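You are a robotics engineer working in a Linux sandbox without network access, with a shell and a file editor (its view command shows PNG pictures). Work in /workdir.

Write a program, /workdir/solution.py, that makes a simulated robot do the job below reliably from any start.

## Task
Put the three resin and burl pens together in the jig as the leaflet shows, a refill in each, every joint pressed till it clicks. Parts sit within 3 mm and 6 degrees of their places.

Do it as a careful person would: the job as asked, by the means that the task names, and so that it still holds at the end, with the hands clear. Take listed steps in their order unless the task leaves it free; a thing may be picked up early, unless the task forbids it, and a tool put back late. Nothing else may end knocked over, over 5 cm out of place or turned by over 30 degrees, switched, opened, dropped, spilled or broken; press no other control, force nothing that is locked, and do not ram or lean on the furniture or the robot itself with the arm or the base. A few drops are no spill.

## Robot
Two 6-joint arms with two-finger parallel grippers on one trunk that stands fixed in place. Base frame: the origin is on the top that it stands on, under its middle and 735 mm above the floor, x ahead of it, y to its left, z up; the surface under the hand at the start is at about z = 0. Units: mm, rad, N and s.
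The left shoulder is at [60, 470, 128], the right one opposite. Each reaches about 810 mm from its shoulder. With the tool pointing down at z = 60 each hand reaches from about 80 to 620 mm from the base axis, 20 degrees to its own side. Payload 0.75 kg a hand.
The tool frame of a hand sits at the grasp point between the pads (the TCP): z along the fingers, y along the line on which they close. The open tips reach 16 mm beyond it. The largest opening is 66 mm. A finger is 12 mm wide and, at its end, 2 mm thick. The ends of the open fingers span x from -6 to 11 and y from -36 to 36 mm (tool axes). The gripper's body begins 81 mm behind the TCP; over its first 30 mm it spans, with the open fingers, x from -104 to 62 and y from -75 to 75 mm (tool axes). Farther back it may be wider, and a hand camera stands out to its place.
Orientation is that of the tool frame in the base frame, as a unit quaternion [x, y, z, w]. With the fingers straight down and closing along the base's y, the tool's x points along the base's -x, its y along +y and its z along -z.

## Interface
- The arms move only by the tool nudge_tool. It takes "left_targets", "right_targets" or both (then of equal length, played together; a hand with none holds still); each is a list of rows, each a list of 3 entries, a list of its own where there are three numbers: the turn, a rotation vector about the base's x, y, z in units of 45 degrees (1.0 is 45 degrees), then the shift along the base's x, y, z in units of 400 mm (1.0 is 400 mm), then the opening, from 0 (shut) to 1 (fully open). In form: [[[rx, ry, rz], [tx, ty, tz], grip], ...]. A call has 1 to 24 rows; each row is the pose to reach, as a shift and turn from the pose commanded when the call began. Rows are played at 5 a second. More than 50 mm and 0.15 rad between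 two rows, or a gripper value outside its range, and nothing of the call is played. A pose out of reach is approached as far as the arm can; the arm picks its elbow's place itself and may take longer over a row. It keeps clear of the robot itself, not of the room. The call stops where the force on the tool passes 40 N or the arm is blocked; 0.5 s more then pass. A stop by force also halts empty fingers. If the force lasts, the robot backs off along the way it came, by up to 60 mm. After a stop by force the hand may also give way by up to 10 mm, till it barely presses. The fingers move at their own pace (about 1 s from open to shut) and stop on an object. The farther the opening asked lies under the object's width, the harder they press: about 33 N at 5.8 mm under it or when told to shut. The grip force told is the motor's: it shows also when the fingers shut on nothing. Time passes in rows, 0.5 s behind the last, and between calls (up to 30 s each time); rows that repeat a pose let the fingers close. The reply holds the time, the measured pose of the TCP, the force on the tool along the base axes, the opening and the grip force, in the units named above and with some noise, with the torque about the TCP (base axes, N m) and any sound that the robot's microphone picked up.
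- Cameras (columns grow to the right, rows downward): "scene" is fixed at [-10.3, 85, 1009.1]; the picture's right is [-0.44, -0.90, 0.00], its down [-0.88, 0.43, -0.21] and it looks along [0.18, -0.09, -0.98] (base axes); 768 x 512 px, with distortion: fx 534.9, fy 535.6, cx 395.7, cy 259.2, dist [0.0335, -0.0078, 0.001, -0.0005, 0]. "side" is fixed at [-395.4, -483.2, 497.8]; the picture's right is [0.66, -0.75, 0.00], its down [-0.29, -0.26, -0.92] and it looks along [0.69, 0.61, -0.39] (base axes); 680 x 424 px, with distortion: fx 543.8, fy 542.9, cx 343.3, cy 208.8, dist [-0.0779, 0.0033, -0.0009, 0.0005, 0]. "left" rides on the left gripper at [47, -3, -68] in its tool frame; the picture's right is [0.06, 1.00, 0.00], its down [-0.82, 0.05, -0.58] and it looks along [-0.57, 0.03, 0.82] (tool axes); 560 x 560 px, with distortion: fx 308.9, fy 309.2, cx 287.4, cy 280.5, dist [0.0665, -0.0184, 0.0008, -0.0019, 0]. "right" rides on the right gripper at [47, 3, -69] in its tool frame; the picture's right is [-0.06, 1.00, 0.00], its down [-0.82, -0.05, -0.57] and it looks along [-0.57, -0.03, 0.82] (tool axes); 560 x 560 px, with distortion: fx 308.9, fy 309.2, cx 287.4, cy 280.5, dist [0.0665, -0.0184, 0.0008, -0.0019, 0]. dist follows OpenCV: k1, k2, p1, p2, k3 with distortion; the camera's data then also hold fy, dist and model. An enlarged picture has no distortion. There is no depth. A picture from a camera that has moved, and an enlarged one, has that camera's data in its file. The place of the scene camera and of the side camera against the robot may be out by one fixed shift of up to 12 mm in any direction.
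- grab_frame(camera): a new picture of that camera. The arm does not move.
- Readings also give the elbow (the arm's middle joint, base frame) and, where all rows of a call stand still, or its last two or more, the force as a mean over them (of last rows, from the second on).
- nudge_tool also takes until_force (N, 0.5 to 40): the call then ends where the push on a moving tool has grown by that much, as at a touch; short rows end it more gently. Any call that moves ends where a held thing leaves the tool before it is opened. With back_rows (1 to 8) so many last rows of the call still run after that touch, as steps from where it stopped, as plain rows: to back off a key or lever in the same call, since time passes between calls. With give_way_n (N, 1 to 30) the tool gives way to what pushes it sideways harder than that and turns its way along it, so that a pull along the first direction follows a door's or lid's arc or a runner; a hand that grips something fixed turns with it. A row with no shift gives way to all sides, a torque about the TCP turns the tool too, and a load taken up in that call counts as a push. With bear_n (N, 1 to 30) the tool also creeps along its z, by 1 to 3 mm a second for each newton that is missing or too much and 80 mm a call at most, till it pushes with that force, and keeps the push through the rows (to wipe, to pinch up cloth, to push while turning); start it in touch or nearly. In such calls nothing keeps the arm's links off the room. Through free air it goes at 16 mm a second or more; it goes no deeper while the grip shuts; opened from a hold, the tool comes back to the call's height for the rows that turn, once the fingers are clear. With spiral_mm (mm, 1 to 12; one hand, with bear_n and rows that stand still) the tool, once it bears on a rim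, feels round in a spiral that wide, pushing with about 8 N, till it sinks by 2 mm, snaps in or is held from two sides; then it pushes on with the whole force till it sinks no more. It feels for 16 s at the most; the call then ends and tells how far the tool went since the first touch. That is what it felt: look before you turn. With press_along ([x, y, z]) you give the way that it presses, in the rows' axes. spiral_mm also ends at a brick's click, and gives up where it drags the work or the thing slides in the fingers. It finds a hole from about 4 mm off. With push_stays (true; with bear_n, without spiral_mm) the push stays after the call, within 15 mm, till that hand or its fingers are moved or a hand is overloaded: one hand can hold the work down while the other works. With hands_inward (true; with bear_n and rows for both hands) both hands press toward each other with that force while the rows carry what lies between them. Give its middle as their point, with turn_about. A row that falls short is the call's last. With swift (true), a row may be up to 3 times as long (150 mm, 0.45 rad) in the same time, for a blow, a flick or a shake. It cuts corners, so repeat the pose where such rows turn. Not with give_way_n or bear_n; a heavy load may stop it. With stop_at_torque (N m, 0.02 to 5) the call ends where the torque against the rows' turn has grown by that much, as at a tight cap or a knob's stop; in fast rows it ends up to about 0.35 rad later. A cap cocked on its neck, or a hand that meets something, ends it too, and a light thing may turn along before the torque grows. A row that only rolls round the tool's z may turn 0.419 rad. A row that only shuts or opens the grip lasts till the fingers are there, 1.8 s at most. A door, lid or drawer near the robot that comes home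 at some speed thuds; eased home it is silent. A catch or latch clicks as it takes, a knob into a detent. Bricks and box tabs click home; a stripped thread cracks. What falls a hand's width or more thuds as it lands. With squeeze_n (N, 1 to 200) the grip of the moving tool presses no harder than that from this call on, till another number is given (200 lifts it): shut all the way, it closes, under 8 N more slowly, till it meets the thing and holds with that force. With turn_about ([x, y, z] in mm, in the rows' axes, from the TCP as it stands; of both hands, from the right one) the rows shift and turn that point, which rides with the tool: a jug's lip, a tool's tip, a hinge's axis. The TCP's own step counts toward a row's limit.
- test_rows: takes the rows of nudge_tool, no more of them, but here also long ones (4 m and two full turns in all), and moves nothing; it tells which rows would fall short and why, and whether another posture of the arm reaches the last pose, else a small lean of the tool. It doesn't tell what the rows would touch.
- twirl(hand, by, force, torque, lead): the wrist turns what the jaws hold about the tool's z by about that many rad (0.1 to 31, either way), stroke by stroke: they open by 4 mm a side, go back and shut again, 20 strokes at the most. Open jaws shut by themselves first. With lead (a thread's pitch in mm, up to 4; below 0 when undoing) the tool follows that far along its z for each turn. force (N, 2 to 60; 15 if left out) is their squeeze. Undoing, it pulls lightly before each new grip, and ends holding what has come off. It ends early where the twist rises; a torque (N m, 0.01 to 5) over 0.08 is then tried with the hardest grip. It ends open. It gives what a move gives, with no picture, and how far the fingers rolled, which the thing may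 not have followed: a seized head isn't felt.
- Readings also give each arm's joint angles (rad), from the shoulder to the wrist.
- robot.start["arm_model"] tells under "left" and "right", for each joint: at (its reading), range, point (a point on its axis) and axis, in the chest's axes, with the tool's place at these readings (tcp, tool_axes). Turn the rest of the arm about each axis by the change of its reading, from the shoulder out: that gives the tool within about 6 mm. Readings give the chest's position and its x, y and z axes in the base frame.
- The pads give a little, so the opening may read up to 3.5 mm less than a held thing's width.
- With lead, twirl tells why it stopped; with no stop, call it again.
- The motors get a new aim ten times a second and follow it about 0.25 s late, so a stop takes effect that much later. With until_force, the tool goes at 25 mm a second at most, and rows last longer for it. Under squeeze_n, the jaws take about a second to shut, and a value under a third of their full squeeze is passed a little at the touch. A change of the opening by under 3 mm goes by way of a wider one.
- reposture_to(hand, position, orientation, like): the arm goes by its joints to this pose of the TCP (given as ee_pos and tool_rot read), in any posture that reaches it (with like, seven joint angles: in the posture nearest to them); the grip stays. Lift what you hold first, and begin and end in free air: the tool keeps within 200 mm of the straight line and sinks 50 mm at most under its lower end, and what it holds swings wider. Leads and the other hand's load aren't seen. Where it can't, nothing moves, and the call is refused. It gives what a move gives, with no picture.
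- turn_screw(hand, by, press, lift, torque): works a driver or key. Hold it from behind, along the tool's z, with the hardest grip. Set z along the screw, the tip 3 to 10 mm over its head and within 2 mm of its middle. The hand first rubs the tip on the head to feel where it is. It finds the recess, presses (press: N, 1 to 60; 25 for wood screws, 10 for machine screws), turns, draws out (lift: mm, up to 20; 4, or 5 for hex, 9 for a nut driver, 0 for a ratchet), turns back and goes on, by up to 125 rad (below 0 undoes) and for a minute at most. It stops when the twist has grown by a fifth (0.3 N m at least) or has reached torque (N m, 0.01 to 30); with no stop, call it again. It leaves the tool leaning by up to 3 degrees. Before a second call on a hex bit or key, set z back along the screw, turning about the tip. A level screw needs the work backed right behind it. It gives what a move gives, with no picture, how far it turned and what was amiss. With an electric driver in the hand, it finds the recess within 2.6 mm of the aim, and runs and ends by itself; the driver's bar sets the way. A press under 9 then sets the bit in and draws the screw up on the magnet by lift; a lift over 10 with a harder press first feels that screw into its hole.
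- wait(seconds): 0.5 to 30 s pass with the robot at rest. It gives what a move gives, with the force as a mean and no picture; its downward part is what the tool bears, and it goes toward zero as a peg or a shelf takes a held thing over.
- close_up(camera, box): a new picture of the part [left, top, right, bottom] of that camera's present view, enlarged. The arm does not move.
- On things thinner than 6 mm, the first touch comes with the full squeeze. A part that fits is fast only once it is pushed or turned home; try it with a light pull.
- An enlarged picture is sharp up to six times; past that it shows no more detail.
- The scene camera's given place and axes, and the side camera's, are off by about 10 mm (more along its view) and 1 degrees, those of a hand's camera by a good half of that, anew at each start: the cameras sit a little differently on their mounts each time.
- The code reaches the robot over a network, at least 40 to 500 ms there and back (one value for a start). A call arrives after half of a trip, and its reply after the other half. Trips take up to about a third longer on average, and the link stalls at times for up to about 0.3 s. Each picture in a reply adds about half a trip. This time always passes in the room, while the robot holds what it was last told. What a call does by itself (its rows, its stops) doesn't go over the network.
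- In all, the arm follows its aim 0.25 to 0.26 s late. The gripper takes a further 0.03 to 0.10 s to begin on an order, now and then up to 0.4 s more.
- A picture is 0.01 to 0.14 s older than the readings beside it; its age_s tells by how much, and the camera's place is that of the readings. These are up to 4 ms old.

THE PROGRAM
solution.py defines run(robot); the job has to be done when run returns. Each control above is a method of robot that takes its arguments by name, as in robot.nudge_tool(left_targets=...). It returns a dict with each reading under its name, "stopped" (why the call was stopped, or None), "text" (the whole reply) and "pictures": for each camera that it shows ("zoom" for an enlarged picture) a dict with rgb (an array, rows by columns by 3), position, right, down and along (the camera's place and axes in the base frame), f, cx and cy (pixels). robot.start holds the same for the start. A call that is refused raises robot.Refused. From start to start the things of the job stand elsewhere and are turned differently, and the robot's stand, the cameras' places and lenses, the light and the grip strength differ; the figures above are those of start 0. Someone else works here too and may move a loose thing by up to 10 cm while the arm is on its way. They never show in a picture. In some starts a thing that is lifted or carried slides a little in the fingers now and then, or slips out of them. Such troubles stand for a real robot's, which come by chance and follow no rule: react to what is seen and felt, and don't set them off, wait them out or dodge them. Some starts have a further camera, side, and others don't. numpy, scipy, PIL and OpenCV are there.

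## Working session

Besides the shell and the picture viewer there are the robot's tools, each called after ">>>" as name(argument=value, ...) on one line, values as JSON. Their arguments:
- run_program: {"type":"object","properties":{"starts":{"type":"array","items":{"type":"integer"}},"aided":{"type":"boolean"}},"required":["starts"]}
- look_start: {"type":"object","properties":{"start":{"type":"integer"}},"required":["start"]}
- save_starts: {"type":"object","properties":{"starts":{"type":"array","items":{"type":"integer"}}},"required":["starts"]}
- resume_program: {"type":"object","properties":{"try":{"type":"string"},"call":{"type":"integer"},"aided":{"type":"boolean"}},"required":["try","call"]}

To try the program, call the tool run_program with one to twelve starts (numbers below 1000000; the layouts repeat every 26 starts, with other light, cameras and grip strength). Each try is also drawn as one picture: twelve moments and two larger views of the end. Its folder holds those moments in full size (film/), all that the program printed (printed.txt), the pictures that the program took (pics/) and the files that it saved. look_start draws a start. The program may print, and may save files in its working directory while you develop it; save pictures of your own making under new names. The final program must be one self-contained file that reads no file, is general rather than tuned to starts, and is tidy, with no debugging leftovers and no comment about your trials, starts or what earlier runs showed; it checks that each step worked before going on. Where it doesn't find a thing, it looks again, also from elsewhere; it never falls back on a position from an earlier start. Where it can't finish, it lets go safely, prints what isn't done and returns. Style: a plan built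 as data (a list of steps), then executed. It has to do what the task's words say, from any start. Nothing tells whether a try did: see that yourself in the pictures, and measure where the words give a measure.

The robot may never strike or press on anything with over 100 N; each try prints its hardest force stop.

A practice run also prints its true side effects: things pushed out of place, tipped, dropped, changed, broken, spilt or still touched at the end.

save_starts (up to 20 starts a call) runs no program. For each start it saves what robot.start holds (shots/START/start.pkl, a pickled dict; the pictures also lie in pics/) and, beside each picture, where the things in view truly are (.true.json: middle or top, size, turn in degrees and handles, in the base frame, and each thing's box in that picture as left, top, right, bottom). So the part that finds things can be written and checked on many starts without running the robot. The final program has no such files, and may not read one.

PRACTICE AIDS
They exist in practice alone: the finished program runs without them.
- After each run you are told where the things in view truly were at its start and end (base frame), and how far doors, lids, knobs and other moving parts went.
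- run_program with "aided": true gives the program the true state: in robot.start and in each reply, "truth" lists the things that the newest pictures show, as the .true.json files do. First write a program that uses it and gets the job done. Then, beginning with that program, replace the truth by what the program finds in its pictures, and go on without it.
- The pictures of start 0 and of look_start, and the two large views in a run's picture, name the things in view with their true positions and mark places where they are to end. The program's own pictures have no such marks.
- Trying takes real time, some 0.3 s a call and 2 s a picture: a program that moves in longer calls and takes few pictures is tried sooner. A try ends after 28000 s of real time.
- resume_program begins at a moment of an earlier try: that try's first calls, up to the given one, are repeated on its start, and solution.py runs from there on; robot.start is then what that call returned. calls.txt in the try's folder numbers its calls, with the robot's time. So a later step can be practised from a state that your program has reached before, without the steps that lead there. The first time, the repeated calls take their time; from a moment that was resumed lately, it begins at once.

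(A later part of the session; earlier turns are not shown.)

```bash
cd /workdir && cat src/i_space.py src/j_bench.py
```

```text
# ------------------------------------------------------------------------------------ keeping clear

PARKED = np.array([0.25, -0.45, 1.6, 0.0, 1.75, 0.0])   # for the left arm; the right one mirrors it
PEGS = [(0.0, side * y, 4.0, 37.0) for side in (1, -1) for y in RACK_Y]   # x, y, radius, top
POSTS = [(-RACK_X, -y, 6.8, 55.0) for y in RACK_Y]
CLUTTER_FROM, CLUTTER_TOP = 405.0, 110.0   # other things stand beyond the board's ends


def box_points(low, high, gap):
    """Points on the faces of a box."""
    axes = [np.linspace(a, b, math.ceil((b - a) / gap) + 1) for a, b in zip(low, high)]
    grid = np.stack(np.meshgrid(*axes), -1).reshape(-1, 3)
    return grid[((grid == low) | (grid == high)).any(1)]


# Rail, hand camera, the housing opposite it, and the wrist.
HAND_BODY = np.vstack([box_points((-22, -75, -111), (22, 75, -81), 15),
                       box_points((22, -18, -105), (62, 18, -64), 14),
                       box_points((-104, -24, -155), (-22, 24, -94), 17),
                       box_points((-32, -42, -235), (32, 42, -111), 22)])


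def hand_points(opening):
    """Points of the hand in the tool's frame, and the room (mm) that each needs round it."""
    fingers = [(x, side * y, TIP_Z - depth) for depth in (0, 4, 9, 15, 22, 30, 40, 50, 62, 76)
               for x in np.linspace(TIP_X[0] - 0.355 * min(depth, 60), TIP_X[1] + 0.2 * min(depth, 60), 4)
               for y in (opening / 2, opening / 2 + 1.8 + 0.432 * min(depth, 62)) for side in (1, -1)]
    room = np.r_[[0.04 * (TIP_Z - z) for _, _, z in fingers], np.full(len(HAND_BODY), 5.0)]
    return np.vstack([fingers, HAND_BODY]), room


def block(low, high, frame=np.eye(4), rounding=0.0):
    """An obstacle: its pose, half sizes, and the radius by which it is larger than these."""
    return frame @ pose(np.add(low, high) / 2), np.subtract(high, low) / 2 - rounding, rounding


def column(frame, radius, height):
    return block((-radius, -radius, 0), (radius, radius, height), frame, min(0.6 * radius, height / 2))


class Obstacles:
    def __init__(self, blocks):
        frames, self.halves, self.roundings = map(np.array, zip(*blocks))
        self.places, self.axes = frames[:, :3, 3], frames[:, :3, :3]

    def distances(self, points, which=slice(None)):
        local = (points - self.places[which, None]) @ self.axes[which]
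        beyond = np.abs(local) - self.halves[which, None]
        return (np.linalg.norm(np.maximum(beyond, 0), axis=2) + np.minimum(beyond.max(2), 0)
                - self.roundings[which, None])

    def gaps(self, arm, q, opening, load=np.zeros((0, 3))):
        """The room left between each near obstacle and the hand, its load and its forearm."""
        frames = [arm.calibration.origin() @ frame
                  for frame in arm.linkage.frames(q + arm.calibration.errors(q, arm.calibration.state))]
        points, room = HANDS[min(HANDS, key=lambda width: abs(width - opening))]
        points = np.vstack([carry(frames[5], points), carry(frames[5], load),
                            np.linspace(frames[2][:3, 3], frames[3][:3, 3], 9)])
        room = np.r_[room, np.zeros(len(load)), np.full(9, 42.0)]
        near = self.distances(points[::23]).min(1) < 90
        return np.append((self.distances(points, near) - room).min(1), 40.0)


HANDS = {opening: hand_points(opening) for opening in range(4, 67, 2)}


def raised(arm, q, height):
    """The posture with the tool at least so high, drawn in as far as its reach asks."""
    tool = arm.calibration.tool(q)
    if tool[2, 3] >= height:
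        return q
    inward = unit((carry(arm.calibration.origin(), arm.linkage.shoulder) - tool[:3, 3]) * (1, 1, 0))
    for pull in range(0, 200, 15):
        lifted = arm.angles(shifted(tool, UP * (height - tool[2, 3]) + inward * pull))
        if lifted is not None and np.abs(lifted - q).max() < 1.3:
            return lifted
    return q + (0, -(height - tool[2, 3]) / 450, 0, 0, 0, 0)


def route(arm, goal, obstacles, load):
    """Joint angles on the lowest way to the goal that keeps clear, slowing at each corner."""
    ends = [arm.q, goal]
    places = np.array([arm.calibration.tool(q)[:3, 3] for q in ends])
    spare = [obstacles.gaps(arm, q, arm.opening, load).min() - 1.5 for q in ends]

    def margin(q):
        away = np.linalg.norm(places - arm.calibration.tool(q)[:3, 3], axis=1)
        return obstacles.gaps(arm, q, arm.opening, load).min() - min(15, *(spare + 0.12 * away))

    tried = []
    for height in (0, *(places[:, 2].min() + np.array([40, 80, 125, 175, 230, 290]))):
        corners = [ends[0], raised(arm, ends[0], height), raised(arm, goal, height), goal]
        path = [q for a, b in zip(corners, corners[1:]) if np.abs(b - a).max() > 1e-6
                for q in arm.between(a, b, eased=True)] or [goal]
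        tried.append((min(margin(q) for a, b in zip([arm.q, *path], path) for q in ((a + b) / 2, b)), path))
        if tried[-1][0] >= 0:
            return path
    least, path = max(tried, key=lambda scored: scored[0])
    note("tight route", least)  # DEV
    if least < -8:
        raise Trouble(f"no clear way for the {arm.side} arm")
    return path


# ------------------------------------------------------------------------------------ the bench

PENS = {"teal": "gold", "red": "silver", "purple": "black"}   # resin and metal, as in the leaflet
NO_LOAD = np.zeros((0, 3))
# Lines of sight in the tool's axes: between open fingers, before their tips, and past a load.
BETWEEN, BEFORE, ASIDE = (-0.5, 0.0, 1.0), (-0.24, 0.0, 1.0), (-0.16, 0.3, 1.0)


class Bench:
    """What is known of the things on the bench, and the looking that keeps it true."""

    def __init__(self, robot):
        self.robot = robot
        self.arms = [Arm(robot, side) for side in ("left", "right")]
        self.parked = []
        self.jig = pose()
        self.leaflet = None
        self.stations = {}      # the y of each pen's hole in the jig
        self.parts = [Part(kind, colour) for kind in (LONG, SHORT) for colour in PENS]
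        self.held = None        # the part in a hand
        self.holder = None      # that hand's arm
        self.hold = None        # the part's pose in the tool's frame

    def placed(self, but=()):
        return [part for part in self.parts
                if part.pose is not None and part is not self.held and part not in but]

    def part(self, kind, pen):
        colour = pen if kind.resin or kind is REFILL else PENS[pen]
        return next(part for part in self.parts if part.kind is kind and part.colour == colour)

    def upright(self, kind, pen):
        """Where a part belongs, with its pen standing straight."""
        return self.jig @ pose((HOLE_X, self.stations[pen], kind.seat))

    def pen(self, pen):
        """The parts that are in a pen so far, from the lowest on."""
        return [part for part in (self.part(kind, pen) for kind in (NIB, LONG, BAND, REFILL, SHORT, CAP))
                if part.fitted]

    # Moving about

    def obstacles(self, but=()):
        blocks = [block((-900, -1500, -50), (900, 1500, 0))]
        blocks += [block(low, high) for low, high, _ in (BOARD, *RACKS)]
        blocks += [block(low, high, self.jig) for low, high, _ in JIG]
        blocks += [column(pose((x, y, 0)), radius, top) for x, y, radius, top in PEGS + POSTS]
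        for part in self.placed(but):
            blocks.append(column(part.pose, part.kind.shape.radius, part.kind.shape.length))
            if part.kind.shape.clip:
                blocks.append(block(*part.kind.shape.clip[:2], part.pose))
        for side in (1, -1):
            edge = max([CLUTTER_FROM] + [side * part.middle[1] + 25 for part in self.placed()])
            blocks.append(block((-130, side * (edge + 200) - 200, 0), (400, side * (edge + 200) + 200, CLUTTER_TOP)))
        if self.leaflet is None:
            blocks.append(block((0, -400, -150), (305, 400, 0), leaflet_pose(160, 0, 0)))
        else:
            blocks.append(block((0, -210, -150), (305, 210, 0), self.leaflet))
        stand = self.arms[0].calibration.origin()
        blocks += [column(stand, 56, 90), column(stand, 24, 700)]
        for arm in self.arms:
            foot = arm.calibration.origin() @ pose((*arm.linkage.shoulder[:2], 0))
            blocks += [column(foot, 105, 22), column(foot, 68, 150)]
        return Obstacles(blocks)

    def load(self, arm):
        return carry(self.hold, self.held.kind.shape.surface()[::3]) if arm is self.holder else NO_LOAD

    def travel(self, arm, tool):
        """Take an arm to a pose, with the other one out of the way."""
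        for other in self.arms:
            if other is not arm:
                self.park(other)
        goal = arm.angles(tool)
        if goal is None:
            raise Trouble(f"out of the {arm.side} arm's reach")
        self.parked = [other for other in self.parked if other is not arm]
        arm.follow(route(arm, goal, self.obstacles(), self.load(arm)))

    def park(self, arm):
        if arm not in self.parked:
            goal = PARKED * (1 if arm.side == "left" else -1, 1, 1, 1, 1, 1)
            arm.follow(route(arm, goal, self.obstacles(), self.load(arm)))
            self.parked.append(arm)

    def vantage(self, point, distance, heading, arms, sight=BETWEEN, tilt=0):
        """An arm and a pose from which its camera sees a point, about along a heading."""
        obstacles, options = self.obstacles(), []
        for arm in arms:
            for swing in (0, 15, -15, 30, -30, 50, -50, 75, -75):
                for more in (0, 12, -12, 24, -24, 36):
                    for side in (1, -1):
                        tool = hand_pose((0, 0, 0), heading + swing, tilt + more)
                        seen = arm.calibration.mount()[:3, 3] + distance * unit(np.multiply(sight, (1, side, 1)))
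                        tool = shifted(tool, point - carry(tool, seen))
                        q = arm.angles(tool)
                        if q is not None and arm.linkage.slack(q) > 0.1:
                            options.append((abs(swing) + 1.5 * abs(more) + 10 * (arm in self.parked), arm, tool, q))
        for _, arm, tool, q in sorted(options, key=lambda option: option[0]):
            if obstacles.gaps(arm, q, arm.opening, self.load(arm)).min() > 15:
                return arm, tool
        raise Trouble("no place to look from")

    def view(self, point, distance, heading, arms, **options):
        """Go and look at a point.  Returns the arm and its picture."""
        arm, tool = self.vantage(np.asarray(point, float), distance, heading, arms, **options)
        self.travel(arm, tool)
        return arm, arm.look()

    # Looking

    def screen(self, picture, point, but=()):
        """Hide in the picture the known parts that are nearer to its camera than a point."""
        eye = picture.pose[:3, 3]
        surfaces = [part.surface() for part in self.placed(but)]
        if self.held and self.held not in but:
            surfaces.append(carry(self.holder.tool @ self.hold, self.held.kind.shape.surface()))
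        for surface in surfaces:
            if (np.linalg.norm(surface.mean(0) - eye) < np.linalg.norm(point - eye)
                    and carry(inverse(picture.pose), surface)[:, 2].min() > 20):
                picture.hide(picture.project(surface), picture.focal[0] / 300)

    def find_bench(self):
        """Tell the arms roughly where the board is: by a fixed camera, else by their own."""
        def pictures():
            yield from (Picture(self.robot.start["pictures"][name]) for name in ("scene", "side")
                        if name in self.robot.start["pictures"])
            for arm in self.arms:
                arm.line(shifted(arm.tool, (-130, 0, 90)), 20)
            yield Picture(self.robot.grab_frame(camera="scene")["pictures"]["scene"])
            yield from (arm.picture() for arm in self.arms)

        for picture in pictures():
            board = find_board(picture)
            if board is not None:
                for arm in self.arms:
                    arm.calibration.base = inverse(board)
                return
        raise Trouble("the board is not in sight")

    def find_jig(self, picture, wander=2.0):
        """Measure the jig again, if the picture shows it; the pens go with it."""
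        yaws = np.arange(-3, 3.1) * 5 if wander > 10 else [0]
        match = locate(picture, jig_outline, self.jig, spread((0.15, 0.15, wander / 2), (wander, wander, 0.5)),
                       [rolled(self.jig, yaw) for yaw in yaws], worth=50)
        note("fit", picture, "jig", match.pose, match, np.degrees(match.pose[1, 0]).round(1))  # DEV
        if match.share < 0.45 or match.found < (60 if wander > 10 else 25):
            return False
        change = level(match.pose) @ inverse(self.jig)
        self.jig = level(match.pose)
        for part in self.parts:
            if part.fitted:
                part.pose = change @ part.pose
        return True

    def measure(self, part, picture, wander):
        """Measure a resting part again.  Tells whether it is still about where it was."""
        kind, floor = part.kind, -99.0
        if part.fitted:
            trust = spread((1.2 * wander, 1.2 * wander, 4 if kind is CAP else 0.1), (0.8, 0.8, 0.4 * wander),
                           (0, 0, HOLE_FLOOR - kind.seat))
            floor = kind.entry if kind in (NIB, BAND, CAP) else floor
        elif part.racked:
            trust = spread((1.5, 1.5, 4 if kind is CAP else 0.1), (wander, wander, 0.5))
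            floor = kind.rack[3]
        else:
            trust = rest_trust(kind, part.lying, wander)
        self.screen(picture, part.middle, [part] + [other for other in self.parts if other.fitted and
                                                    np.linalg.norm((other.middle - part.middle)[:2]) < 20])
        match = locate(picture, lambda eye: kind.shape.outline(eye, floor), part.pose, trust)
        note("fit", picture, str(part), match.pose, match, "moved", carry(match.pose, (0, 0, kind.shape.length)) - carry(part.pose, (0, 0, kind.shape.length)))  # DEV
        if match.share < 0.25 or match.found < 15:
            return False
        part.pose = match.pose
        return True

    def measure_hold(self, picture, slip):
        """Measure how the held part sits in the fingers, if it may have slid by so many millimetres."""
        kind, tool = self.held.kind, self.holder.tool
        axes = frame_along((0, 0, 0), UP, np.cross(self.hold[1, :3], UP))[:3, :3]
        trust = spread((0.7, 2 * slip, 3 * slip if kind is CAP else 0.1), (0.6 * slip, 0.4, slip),
                       carry(inverse(self.hold), PINCH), axes)
        match = locate(picture, kind.shape.outline, tool @ self.hold, trust)
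        change = step_between(self.hold, inverse(tool) @ match.pose)  # DEV
        note("fit", picture, "held " + str(self.held), match.pose, match, "change", np.degrees(change[:3]), change[3:])  # DEV
        if match.share < 0.25 or match.found < 15:
            return False
        self.hold = inverse(tool) @ match.pose
        return True

    def survey(self):
        """Find the jig, the leaflet and every part, and tell their colours."""
        self.find_bench()
        slots = {(kind, y): pose((kind.rack[0], kind.rack[1] * y, kind.rack[2]))
                 for kind in (NIB, BAND, CAP, REFILL) for y in RACK_Y}
        racked = {slot: Part(slot[0], "", frame, racked=True) for slot, frame in slots.items()}
        self.parts += racked.values()
        colours = {key: [] for key in (*slots, *STATION_Y)}
        leaflets = []

        def study(picture):
            leaflets.append(find_leaflet(picture))
            best = max(leaflets, key=lambda match: match.found * match.share)
            if best.share > 0.5 and best.found > 70:
                self.leaflet = best.pose
            jig_shows = self.find_jig(picture, 2.0 if any(colours[y] for y in STATION_Y) else 15.0)
            ring = 3 * turn(UP * math.pi / 4)[:, 0] * [(1, 1, 0), (1, -1, 0), (-1, 1, 0), (-1, -1, 0)]
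            for key, found in colours.items():
                if key in slots:
                    found.append(colour_of(picture, carry(slots[key], key[0].shape.surface(
                        key[0].pinches[0] - 3, key[0].pinches[0] + 1) * (0.6, 0.6, 1))))
                elif jig_shows:
                    found.append(colour_of(picture, carry(self.jig, ring + (DOT_X, key, JIG_TOP))))
                found[:] = [colour for colour in found if colour is not None]
            return self.leaflet is not None and all(colours.values())

        self.sweep([part for part in self.parts if part.pose is None], (0, -400, 0), study)
        if not all(colours.values()):
            raise Trouble("the jig or a rack is not in sight")
        colour = {key: np.median(found, axis=0) for key, found in colours.items()}
        note("colours", {(key if key in STATION_Y else (key[0].name, key[1])): c.round() for key, c in colour.items()})  # DEV
        self.stations = dict(zip(PENS, max(permutations(STATION_Y), key=lambda order: sum(
            min(0.1, tint(colour[y], resin)) for y, resin in zip(order, PENS)))))
        for kind in (NIB, BAND, CAP):
            gold = min(RACK_Y, key=lambda y: chroma(colour[kind, y])[1] - np.log(colour[kind, y].mean()) / 4)
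            black, silver = sorted(set(RACK_Y) - {gold}, key=lambda y: colour[kind, y].mean())
            for y, metal in ((gold, "gold"), (silver, "silver"), (black, "black")):
                racked[kind, y].colour = metal
        for y, resin in zip(RACK_Y, PENS):
            racked[REFILL, y].colour = resin

    def sweep(self, missing, near, study=lambda picture: True):
        """Look over the work area, beginning near a point, until the missing parts are found."""
        doubt = {part: 0.0 for part in missing}
        rounds = [([(-10, y, 18) for y in (-330, -110, 110, 330)], 0),
                  ([(x, y, 18) for x in (-130, 90) for y in (-300, -100, 100, 300)], None),
                  ([(x, y, 18) for x in (-100, 100) for y in (-380, -200, 0, 200, 380)], 0)]
        for points, heading in rounds:
            for point in sorted(points, key=lambda point: np.linalg.norm(np.subtract(point, near))):
                try:
                    arm, picture = self.view(point, 330 if heading == 0 else 260,
                                             -70 * np.sign(point[1]) if heading is None else heading, self.arms)
                except Trouble as trouble:
                    note("no view", point, trouble)  # DEV
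                    continue
                if arm.calibrated:
                    studied = study(picture)
                    self.spot(arm, picture, doubt)
                    if studied and min(doubt.values(), default=1) > (0.72 if points is rounds[0][0] else 0.55):
                        return
        for part, score in doubt.items():
            if score < 0.45:
                part.pose = None

    def spot(self, arm, picture, scores):
        """Look closely at whatever in the picture may be one of the parts that are sought."""
        for colour in {part.colour for part in scores}:
            sought = [part for part in scores if part.colour == colour]
            known = [part for part in self.placed() if scores.get(part, 1) > 0.72]
            for pixel in self.candidates(picture, sought[0], known):
                if all(scores[part] > 0.72 for part in sought):
                    break
                point = picture.on_level(pixel, 30)[0]
                zoom = arm.close_up(point + 48 * np.vstack([np.eye(3), -np.eye(3)]))
                self.screen(zoom, point, [part for part in self.parts if part not in known])
                kinds = (LONG, SHORT) if sought[0].kind.resin else {part.kind for part in sought}
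                score, frame, kind = max(((*recognise(zoom, zoom.project(point), kind, colour), kind)
                                          for kind in kinds), key=lambda scored: scored[0])
                note("spot", colour, kind.name, round(score, 2), point, frame if frame is None else (Part(kind, colour, frame).middle, round(lean(frame))))  # DEV
                for part in sought:
                    if part.kind is kind and score > max(scores[part], 0.35):
                        scores[part], part.pose = score, frame

    def candidates(self, picture, part, known):
        """Pixels where something has a part's colour and is none of the known things."""
        mask = resin_mask(picture, part.colour)
        for other in known:
            if other.colour == part.colour and other.kind.resin:
                mask &= 1 - picture.patch(picture.project(other.surface()), 3)
        for y in STATION_Y:
            dot = np.array([(DOT_X + dx, y + dy, JIG_TOP) for dx in (-6, 6) for dy in (-6, 6)])
            mask &= 1 - picture.patch(picture.project(carry(self.jig, dot)), 2)
        pixels = []
        for pixel in blobs(mask, 25):
            point = picture.on_level(pixel, 30)[0]
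            printed = self.leaflet is not None and (carry(inverse(self.leaflet), point) * (1, 1, 1))[2] < 4 \
                and abs(carry(inverse(self.leaflet), point)[1]) < 205
            if (np.all((point[:2] > WORK_AREA[0]) & (point[:2] < WORK_AREA[1])) and not printed
                    and np.linalg.norm(point - picture.pose[:3, 3]) < 520):
                pixels.append(pixel)
        return pixels[:4]
```

```bash
cd /workdir && cat src/k_plan.py src/l_work.py src/m_run.py tools/dev.py tools/mk.py tools/ov.py tools/mv.py tools/fl.py
```

```text
# ------------------------------------------------------------------------------------ choosing grips

HOVER = 28.0   # how far the tool stands back for its last look at a part


@dataclass
class Grip:
    cost: float
    arm: Arm
    hold: np.ndarray   # the part's pose in the tool's frame
    roll: float        # about the part's axis, as it rests
    opening: float


def hold_at(pinch, tilt):
    """A part held at a height, the tool tilted against its axis with the camera toward its lower end."""
    return pose(PINCH) @ inverse(hand_pose(UP * pinch, 0, tilt))


def tool_for(frame, hold, roll):
    return rolled(frame, roll) @ inverse(hold)


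def rise(part):
    """How far a part is lifted straight up before it travels."""
    return 14 + (0 if not part.racked else 26 if part.kind is CAP else part.kind.rack[3])


def strain(arm, tools, opening, obstacles):
    """How awkward these poses are for an arm; infinite where it can't take them or would touch."""
    costs = []
    for tool in tools:
        q = arm.angles(tool)
        if q is None or arm.linkage.slack(q) < 0.04:
            return math.inf
        gaps = obstacles.gaps(arm, q, opening)
        if gaps.min() < 0.3:
            return math.inf
        costs.append(5 * max(0, 0.3 - arm.linkage.slack(q)) + (np.maximum(1 - gaps / 9, 0) ** 2).sum())
    return max(costs)


def best_grip(arm, part, hold, obstacles):
    """The easiest way to take a resting part in a given hold."""
    if part.lying:
        rolls = [180 if hold[2, 0] > 0 else 0]
    else:
        rolls = [0] if part.kind is CAP else range(-180, 180, 15)
    best = Grip(math.inf, arm, hold, 0, 0)
    for roll in rolls:
        tool = tool_for(part.pose, hold, roll)
        tools = [tool, advanced(tool, -HOVER), shifted(tool, UP * rise(part))]
        for room, cost in ((13, 0), (7, 0.8)):
            opening = 2 * part.kind.shape.radius + room
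            cost += strain(arm, tools, opening, obstacles) + 0.15 * abs(arm.linkage.angles(
                inverse(arm.calibration.origin()) @ tool)[5] if arm.angles(tool) is not None else 0)
            if cost < best.cost:
                best = Grip(cost, arm, hold, roll, opening)
    return best


def best_roll(arm, kind, seat, hold, obstacles):
    """(cost, roll) of the easiest way to put a held part into its seat."""
    options = []
    for roll in [0] if kind is CAP else range(-180, 180, 10):
        tool = tool_for(seat, hold, roll)
        tools = [tool, shifted(tool, UP * (kind.entry + 12)), advanced(tool, -HOVER)]
        outward = unit((tool[:3, 3] - carry(arm.calibration.origin(), arm.linkage.shoulder)) * (1, 1, 0))
        askew = 0.8 * (tool[:3, 1] @ outward) ** 2 + 0.3 * max(0, tool[:3, 0] @ outward)
        options.append((strain(arm, tools, 2 * kind.shape.radius + 8, obstacles) + askew, roll))
    return min(options)


class Planner:
    """Chooses the arm and the hold by which a part gets into its pen."""

    def __init__(self, bench, part, pen):
        self.bench, self.part, self.kind = bench, part, part.kind
        self.seat = bench.upright(part.kind, pen)
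        self.round_part = bench.obstacles(but=[part])
        self.round_seat = bench.obstacles(but=[part, *bench.pen(pen)])
        self.seat_costs = {}

    def direct(self, part):
        """The best grip by which the part, resting so, can go straight into its seat, or None."""
        best = Grip(math.inf, None, None, 0, 0)
        for (rank, pinch), tilt, twist, arm in product(
                enumerate(self.kind.pinches), (52, 60, 68, 75) if part.lying else (0, 12, 24, 36, 48, 60),
                (0, -13, 13, -26, 26) if self.kind is CAP else (0,), self.bench.arms):
            cost = 0.4 * rank + tilt / 25 + abs(twist) / 60 + 0.1 * (arm in self.bench.parked)
            if cost >= best.cost or pinch * math.sin(math.radians(tilt)) > 38 + 60 * (self.kind is REFILL):
                continue
            hold, key = rolled(hold_at(pinch, tilt), -twist), (pinch, tilt, twist, arm.side)
            if key not in self.seat_costs:
                self.seat_costs[key] = best_roll(arm, self.kind, self.seat, hold, self.round_seat)[0]
            cost += self.seat_costs[key]
            if cost < best.cost:
                grip = best_grip(arm, part, hold, self.round_part)
                grip.cost += cost
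                grip.what = (pinch, tilt, twist)  # DEV
                best = min(best, grip, key=lambda option: option.cost)
        return best if best.cost < math.inf else None

    def relay(self):
        """A grip, and the tool's pose for putting the part down where it can be taken better."""
        part, shape = self.part, self.kind.shape
        tilts = [side * tilt for side in (1, -1) for tilt in (90, 105, 75, 120, 60)] if part.lying else (0, 24, 48)
        grips = [best_grip(arm, part, hold_at(pinch, tilt), self.round_part)
                 for pinch, tilt, arm in product(self.kind.pinches, tilts, self.bench.arms)]
        options = [(grip.cost + rest.cost, grip, rest) for grip in sorted(grips, key=lambda grip: grip.cost)[:4]
                   if grip.cost < math.inf for rest in self.rests(grip.arm, grip.hold, part.lying)]
        return min(options, key=lambda option: option[0])[1:] if options else (None, None)

    def rests(self, arm, hold, lying):
        """Free places where a part in this hold can be put down, and taken again for its seat."""
        shape = self.kind.shape
        for x, y in product((-160, 75, 105), range(-300, 301, 60)):
            ground = grounds((x, y, 0))[0]
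            frames = ([lying_pose(shape, (x, y, ground + shape.radius), heading) for heading in range(0, 360, 30)]
                      if lying else [pose((x, y, ground))])
            for frame in frames:
                resting = Part(self.kind, self.part.colour, frame)
                if np.sort(self.round_part.distances(resting.surface()).min(1))[2] < 22:
                    continue
                put = best_grip(arm, resting, hold, self.round_part)
                again = self.direct(resting) if put.cost < 3 else None
                if again:
                    yield Rest(put.cost + again.cost, frame, put.roll)


@dataclass
class Rest:
    cost: float
    frame: np.ndarray
    roll: float


# ------------------------------------------------------------------------------------ the work

PRESSES = (3, 6, 9, 12, 14, 16, 18, 20, 23, 26, 29)   # N


class Assembler:
    def __init__(self, bench):
        self.bench = bench

    def fetch(self, part, pen):
        """Get a part into a hand, in a hold that suits its seat."""
        bench = self.bench
        planner = Planner(bench, part, pen)
        grip = planner.direct(part)
        if grip is None:
            grip, rest = planner.relay()
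            if grip is None:
                raise Trouble("no way to take it")
            self.take(part, grip)
            self.put_down(part, rest)
            grip = Planner(bench, part, pen).direct(part)
            if grip is None:
                raise Trouble("no way to take it")
        self.take(part, grip)

    def take(self, part, grip):
        bench, arm = self.bench, grip.arm
        note("take", str(part), arm.side, getattr(grip, "what", None), "roll", grip.roll, "cost", round(grip.cost, 2))  # DEV

        def tool():
            return tool_for(part.pose, grip.hold, grip.roll)

        arm.grip(grip.opening)
        _, picture = bench.view(part.middle, 190, heading_of(tool()), [arm], sight=BEFORE, tilt=10)
        if not bench.measure(part, picture, 3):
            raise Trouble("it is not where it was")
        bench.travel(arm, advanced(tool(), -HOVER))
        if not bench.measure(part, arm.close_up(part.surface()), 1.5):
            raise Trouble("it is not where it was")
        arm.line(advanced(tool(), -3), 3)
        arm.line(tool(), 1)
        arm.settle(tool(), within=0.8)
        hold = inverse(arm.tool) @ rolled(part.pose, grip.roll)
        arm.grip(0)
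        note("width", arm.width, "hold error", step_between(grip.hold, hold)[3:])  # DEV
        if not -4.5 < arm.width - 2 * part.kind.shape.radius_at(carry(inverse(hold), PINCH)[2]) < 2 or arm.width < 2:
            arm.grip(grip.opening)
            arm.line(advanced(arm.tool, -HOVER))
            raise Trouble("the grip missed")
        bench.held, bench.holder = part, arm
        bench.hold = shifted(hold, (0, -carry(hold, (0, 0, carry(inverse(hold), PINCH)[2]))[1], 0))
        arm.line(shifted(arm.tool, part.pose[:3, 2] * rise(part) if part.racked else UP * rise(part)), 2.5, free=False)
        part.racked = False

    def let_go(self):
        """Open the fingers round the held part, which stays where it is, and draw the hand back."""
        bench = self.bench
        arm, part = bench.holder, bench.held
        part.pose = arm.tool @ bench.hold
        arm.grip(2 * part.kind.shape.radius + 8)
        bench.held = bench.holder = None
        arm.line(advanced(arm.tool, -HOVER), 3)

    def put_down(self, part, rest):
        bench, arm = self.bench, self.bench.holder
        bench.view(rest.frame[:3, 3], 190, heading_of(tool_for(rest.frame, bench.hold, rest.roll)), [arm], sight=ASIDE)
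        bench.measure_hold(arm.close_up(carry(arm.tool @ bench.hold, part.kind.shape.surface())), 3)
        tool = tool_for(rest.frame, bench.hold, rest.roll)
        bench.travel(arm, shifted(tool, UP * 20))
        arm.line(shifted(tool, UP * 1.5), 2)
        arm.bear(tool, PINCH, -2 * UP)
        self.let_go()
        part.pose = rest.frame

    def fit(self, part, pen):
        """Put the held part into its seat."""
        bench, arm, kind = self.bench, self.bench.holder, part.kind
        base = next((other for other in bench.pen(pen)[::-1] if other.kind is not REFILL), None)
        obstacles = bench.obstacles(but=bench.pen(pen))

        def seat():
            frame = advanced(base.pose, kind.seat - base.kind.seat) if base else bench.upright(kind, pen)
            return frame_along(frame[:3, 3], frame[:3, 2], bench.jig[:3, 0])

        def held_points(high=999.0):
            return carry(arm.tool @ bench.hold, kind.shape.surface(high=high))

        roll = best_roll(arm, kind, seat(), bench.hold, obstacles)[1]
        mouth = carry(seat(), UP * kind.entry)
        _, picture = bench.view(mouth, 230 if kind is REFILL else 190,
                                heading_of(tool_for(seat(), bench.hold, roll)), [arm], sight=ASIDE, tilt=12)
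        if not bench.measure_hold(arm.close_up(held_points()), 2.5):
            raise Trouble("it sits badly in the fingers")
        bench.screen(picture, bench.jig[:3, 3])
        if not bench.find_jig(picture):
            raise Trouble("the jig is not where it was")
        if base and not bench.measure(base, arm.close_up(base.surface()), 1.5):
            raise Trouble("its pen is not as it was")
        cost, roll = best_roll(arm, kind, seat(), bench.hold, obstacles)
        if cost == math.inf:
            raise Trouble("it sits badly in the fingers")
        tilt = lean(inverse(bench.hold) @ pose(rotation=np.diag([1, -1, -1])))
        gap = np.interp(tilt, (10, 45), (24, 7))
        note("put", "roll", roll, "cost", round(cost, 2), "tilt", round(tilt))  # DEV
        bench.travel(arm, tool_for(advanced(seat(), kind.entry + gap), bench.hold, roll))
        picture = arm.close_up(np.vstack([held_points(45), base.surface() if base else mouth + 12 * np.eye(3)]))
        if not bench.measure_hold(picture, 0.7):
            raise Trouble("it slid in the fingers")
        if base and not bench.measure(base, picture, 0.7):
            raise Trouble("its pen is not as it was")
        start = tool_for(advanced(seat(), kind.entry + 1.5), bench.hold, roll)
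        arm.line(start, 2)
        arm.settle(start, bench.hold[:3, 3])
        arm.close_up(np.vstack([held_points(15), mouth - 12 * UP]))  # DEV
        if kind.clicks:
            self.press(seat(), bench.upright(kind, pen), roll)
        else:
            self.lower(seat(), bench.upright(kind, pen), roll)
        self.let_go()
        part.fitted = True
        part.pose = bench.upright(kind, pen)
        if kind is REFILL:
            part.pose = advanced(part.pose, HOLE_FLOOR - kind.seat)
            arm.close_up(base.surface())  # DEV
        elif not bench.measure(part, arm.close_up(part.surface()), 1.5):
            raise Trouble("it is not in its seat")

    def lower(self, seat, upright, roll):
        bench, arm = self.bench, self.bench.holder
        entered = tool_for(advanced(seat, bench.held.kind.entry - 9), bench.hold, roll)
        arm.line(entered, 1.5, free=False)
        end = tool_for(advanced(upright, 1), bench.hold, roll)
        arm.line(end, 2.5, free=False)
        arm.settle(end, within=1.0)
        note("lowered", carry(inverse(upright), (arm.tool @ bench.hold)[:3, 3]))  # DEV

    def press(self, seat, upright, roll):
        """Push the held part along the pen with more and more force till it clicks, then set it upright."""
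        bench, arm = self.bench, self.bench.holder
        end, extra = bench.hold[:3, 3], 0.0

        def height(frame):
            return carry(inverse(frame), carry(arm.tool, end))[2]

        def bear(frame, force, ahead=0.0):
            goal = tool_for(advanced(frame, height(frame) - ahead), bench.hold, roll)
            miss = arm.bear(goal, end, -force * frame[:3, 2], extra)
            note("bear", force, carry(inverse(frame), carry(arm.tool, end)), "pinch", carry(inverse(frame), carry(arm.tool, PINCH))[:2], miss * 1e3, arm.width)  # DEV
            return miss

        arm.clicked = False
        for force in PRESSES:
            extra += 0.3 * bear(seat, force, 1.0 * (force < 5)) * (force > 5)
            if arm.clicked:
                break
        else:
            bear(seat, 0)
            raise Trouble("it does not click")
        for force in (16, 16, 6):
            extra += 0.3 * bear(upright, force)
        extra = 0.0
        bear(upright, 0)


# ------------------------------------------------------------------------------------ the plan

PLAN = [(kind, pen) for kind in (NIB, LONG, BAND, REFILL, SHORT, CAP) for pen in PENS]


def work(bench):
    assembler = Assembler(bench)
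    for kind, pen in PLAN:
        part = bench.part(kind, pen)
        if not part.fitted:
            note("checkpoint", bench, str(part))  # DEV
            if bench.held is None:
                assembler.fetch(part, pen)
                note("checkpoint", bench, str(part) + " held")  # DEV
            assembler.fit(part, pen)
    for arm in bench.arms:
        bench.park(arm)


def run(robot):
    if "STATE" in globals():  # DEV
        return work(thaw(STATE, robot, {}))  # DEV
    bench = Bench(robot)
    bench.survey()
    work(bench)


# ---- development hooks
import pickle, time
np.set_printoptions(suppress=True, linewidth=250, precision=1)
LOG = []
CALLS = [0]
def extra(r): return [x for x in r['text'].split('\n') if not x.startswith(('time','left_','right_','chest','left joints','right joints'))]
def note(kind, *a):
    if kind == 'play':
        arm, r, batch = a
        LOG.append(dict(kind='move', hand=arm.side, call=CALLS[0], cmd=batch[-1], q=arm.q, text=r['text'], width=arm.width, tool=arm.tool))
        if extra(r) or r['stopped']: print('   ! call', CALLS[0], extra(r), r['stopped'])
    elif kind == 'picture':
        arm, p, box = a
        p.entry = dict(kind='pic', hand=arm.side, call=CALLS[0], q=arm.q, pose=p.pose, told=p.told, tool=arm.tool, width=arm.width, box=box, mount=arm.calibration.mount(), fits=[]); LOG.append(p.entry)
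    elif kind == 'look':
        arm, p, m, e = a
        p.entry.update(pose=p.pose, tool=arm.tool, mount=arm.calibration.mount())
        print(f'   look {CALLS[0]} {arm.side} {m.found}/{m.expected}', np.round(np.degrees(e[:3]), 1), np.round(e[3:], 1))
    elif kind == 'fit':
        p, name, T, m = a[:4]
        if hasattr(p, 'entry'): p.entry['fits'].append((name, T))
        print(f'   fit {CALLS[0]} {name} {m.found}/{m.expected}', T[:3, 3], 'axis', np.degrees(T[:2, 2]), *a[4:])
    elif kind == 'learn':
        LOG.append(dict(kind='learn', hand=a[0].side, call=CALLS[0], q=a[0].q, direction=a[1], trailed=a[2], moved=a[3], predicted=a[4], start=a[5]))
    elif kind == 'settle':
        print('   settle', a[0])
    elif kind == 'checkpoint':
        checkpoint(*a)
    else:
        print('  ', kind, *a)
def freeze(o, seen):
    if isinstance(o, Counted): return ('@robot',)
    if isinstance(o, Kind): return ('@kind', o.name)
    if type(o).__name__ in globals() and isinstance(globals()[type(o).__name__], type) and hasattr(o, '__dict__') and not isinstance(o, np.ndarray):
        if id(o) in seen: return ('@ref', id(o))
        seen.add(id(o))
        return ('@obj', type(o).__name__, id(o), {k: freeze(v, seen) for k, v in o.__dict__.items() if not (isinstance(o, Picture) and k in ('rgb', 'smooth', 'hidden', 'entry', 'edge_maps'))})
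    if isinstance(o, dict): return {k: freeze(v, seen) for k, v in o.items()}
    if isinstance(o, list): return [freeze(v, seen) for v in o]
    if isinstance(o, tuple): return ('@tuple', [freeze(v, seen) for v in o])
    return o
def thaw(o, robot, made):
    if isinstance(o, tuple):
        if o[0] == '@robot': return robot
        if o[0] == '@kind': return next(k for k in (NIB, LONG, BAND, REFILL, SHORT, CAP) if k.name == o[1])
        if o[0] == '@ref': return made[o[1]]
        if o[0] == '@tuple': return tuple(thaw(v, robot, made) for v in o[1])
        x = made[o[2]] = object.__new__(globals()[o[1]]); x.__dict__.update({k: thaw(v, robot, made) for k, v in o[3].items()}); return x
    if isinstance(o, dict): return {k: thaw(v, robot, made) for k, v in o.items()}
    if isinstance(o, list): return [thaw(v, robot, made) for v in o]
    return o
def checkpoint(bench, tag=''):
    pickle.dump(freeze(bench, set()), open(f'state_{CALLS[0]:04d}.pkl', 'wb')); print('== checkpoint', CALLS[0], tag, 'cpu', round(time.process_time()))
class Counted:
    def __init__(s, robot): s.robot = robot; s.start = robot.start; s.Refused = robot.Refused
    def __getattr__(s, name):
        def call(**kw):
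            CALLS[0] += 1
            return getattr(s.robot, name)(**kw)
        return call
_run = run
def run(robot):
    import sys, traceback, io
    out, sys.stdout = sys.stdout, open('out.txt', 'w')
    try: _run(Counted(robot))
    except Exception: traceback.print_exc(file=sys.stdout)
    finally:
        sys.stdout.close(); sys.stdout = out; pickle.dump(LOG, open('log.pkl', 'wb'))
        lines = open('out.txt').read().splitlines()
        print('\n'.join([l for l in lines if not l.startswith((' ', '=='))][-12:]))
"""mk.py [--final] [exp_file] [state.pkl]: build solution.py."""
import sys,glob,base64,re,zlib
args=sys.argv[1:]; src=''.join(open(f).read() for f in sorted(glob.glob('/workdir/src/*.py')))
if '--final' in args:
    src=''.join(l for l in src.splitlines(True) if not l.rstrip().endswith('# DEV')); src=re.sub(r'\n{4,}','\n\n\n',src)
else:
    for a in args:
        if a.endswith('.pkl'): src+='\nimport base64,zlib,pickle\nSTATE=pickle.loads(zlib.decompress(base64.b64decode(%r)))\nFIRST=%d\n'%(base64.b64encode(zlib.compress(open(a,'rb').read())).decode(),int(a[-8:-4]))
    for a in args:
        if a.endswith('.py'): src+='\n'+open(a).read()
    src+=open('/workdir/tools/dev.py').read()
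    if any(a.endswith('.pkl') for a in args): src+='CALLS[0]=FIRST\n'
open('/workdir/solution.py','w').write(src)
"""ov.py run call [call...] : montage of logged pictures with their fits (raw: prefix r)"""
import sys; sys.path.insert(0,'/workdir/tools')
from lib import *
run=[os.path.basename(r) for r in glob.glob('/workdir/runs/'+sys.argv[1]+'*')][0]
args=sys.argv[2:]; size=480; cols=3
while args[0].startswith('-'):
    a=args.pop(0)
    if a.startswith('-s'): size=int(a[2:])
    if a.startswith('-c'): cols=int(a[2:])
want=[(a.startswith('r'),int(a.lstrip('r'))) for a in args]
pics={e['call']:(p,e) for p,e in runpics(run,{c for _,c in want})}
ims=[]
for raw,c in want:
    if c not in pics: print('no',c,sorted(pics)); continue
    p,e=pics[c]; im=p.rgb[...,::-1].copy()
    if not raw:
        if e['box'] is None:
            o=board_outline(p.pose[:3,3]); px=p.project(o.points); dots(im,px[p.shows(px)],(0,200,0))
        for name,T in e['fits']:
            if name=='jig':
                o=jig_outline(inverse(inverse(p.pose)@T)[:3,3]); dots(im,p.project(carry(T,o.points)),(255,0,0))
            else:
                k=next((k for k in (NIB,LONG,BAND,REFILL,SHORT,CAP) if name.endswith(k.name)),None)
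                if k: draw(p,k.shape,T,im)
    im=cv2.resize(im,(size,size*im.shape[0]//im.shape[1]),interpolation=cv2.INTER_AREA); cv2.putText(im,str(c),(4,18),0,.6,(0,255,255),2); ims.append(im)
h=max(i.shape[0] for i in ims); ims=[np.pad(i,((0,h-i.shape[0]),(0,0),(0,0))) for i in ims]
cols=min(cols,len(ims))
while len(ims)%cols: ims.append(ims[0]*0)
cv2.imwrite('/workdir/view/m.png',np.vstack([np.hstack(ims[i:i+cols]) for i in range(0,len(ims),cols)]))
import pickle,sys
sys.path.insert(0,'/workdir/tools')
from lib import *
np.set_printoptions(precision=1)
L=pickle.load(open(glob.glob('/workdir/runs/'+sys.argv[1]+'*/log.pkl')[0],'rb')); a,b=int(sys.argv[2]),int(sys.argv[3])
for e in L:
    if e['kind']=='move' and a<=e['call']<=b:
        t=e['text']; f=[l for l in t.split('\n') if l.startswith(e['hand']+'_ft_force')]
        ex=[x for x in t.split('\n') if not x.startswith(('time','left_','right_','chest','left joints','right joints'))]
        print(e['call'],e['hand'][0],carry(e['tool'],PINCH),(e['cmd']-e['q'])*1e3,np.array2string(e['q'],precision=2),e['width'],f[0].split(':')[1],*ex)
"""fl.py run call... : rectified side views of the last fit in each picture"""
import sys; sys.path.insert(0,'/workdir/tools')
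from lib import *
run=[os.path.basename(r) for r in glob.glob('/workdir/runs/'+sys.argv[1]+'*')][0]
calls=[int(a) for a in sys.argv[2:]]; ims=[]
for p,e in runpics(run,set(calls)):
    name,T=e['fits'][-1]; k=next(k for k in (NIB,LONG,BAND,REFILL,SHORT,CAP) if name.endswith(k.name))
    lo=-28 if k is CAP else -7; hi=k.shape.length+7
    ims.append(flat(p,T[:3,3],T[:3,2],z=(lo,hi),w=13,s=int(900/(hi-lo))))
    d=p.pose[:3,3]-carry(T,(0,0,k.shape.length/2)); print(e['call'],name,'elev',np.degrees(np.arctan2(d[2],np.hypot(*d[:2]))).round(),'az',np.degrees(np.arctan2(d[1],d[0])).round(),np.linalg.norm(d).round())
side_by_side(ims)
```

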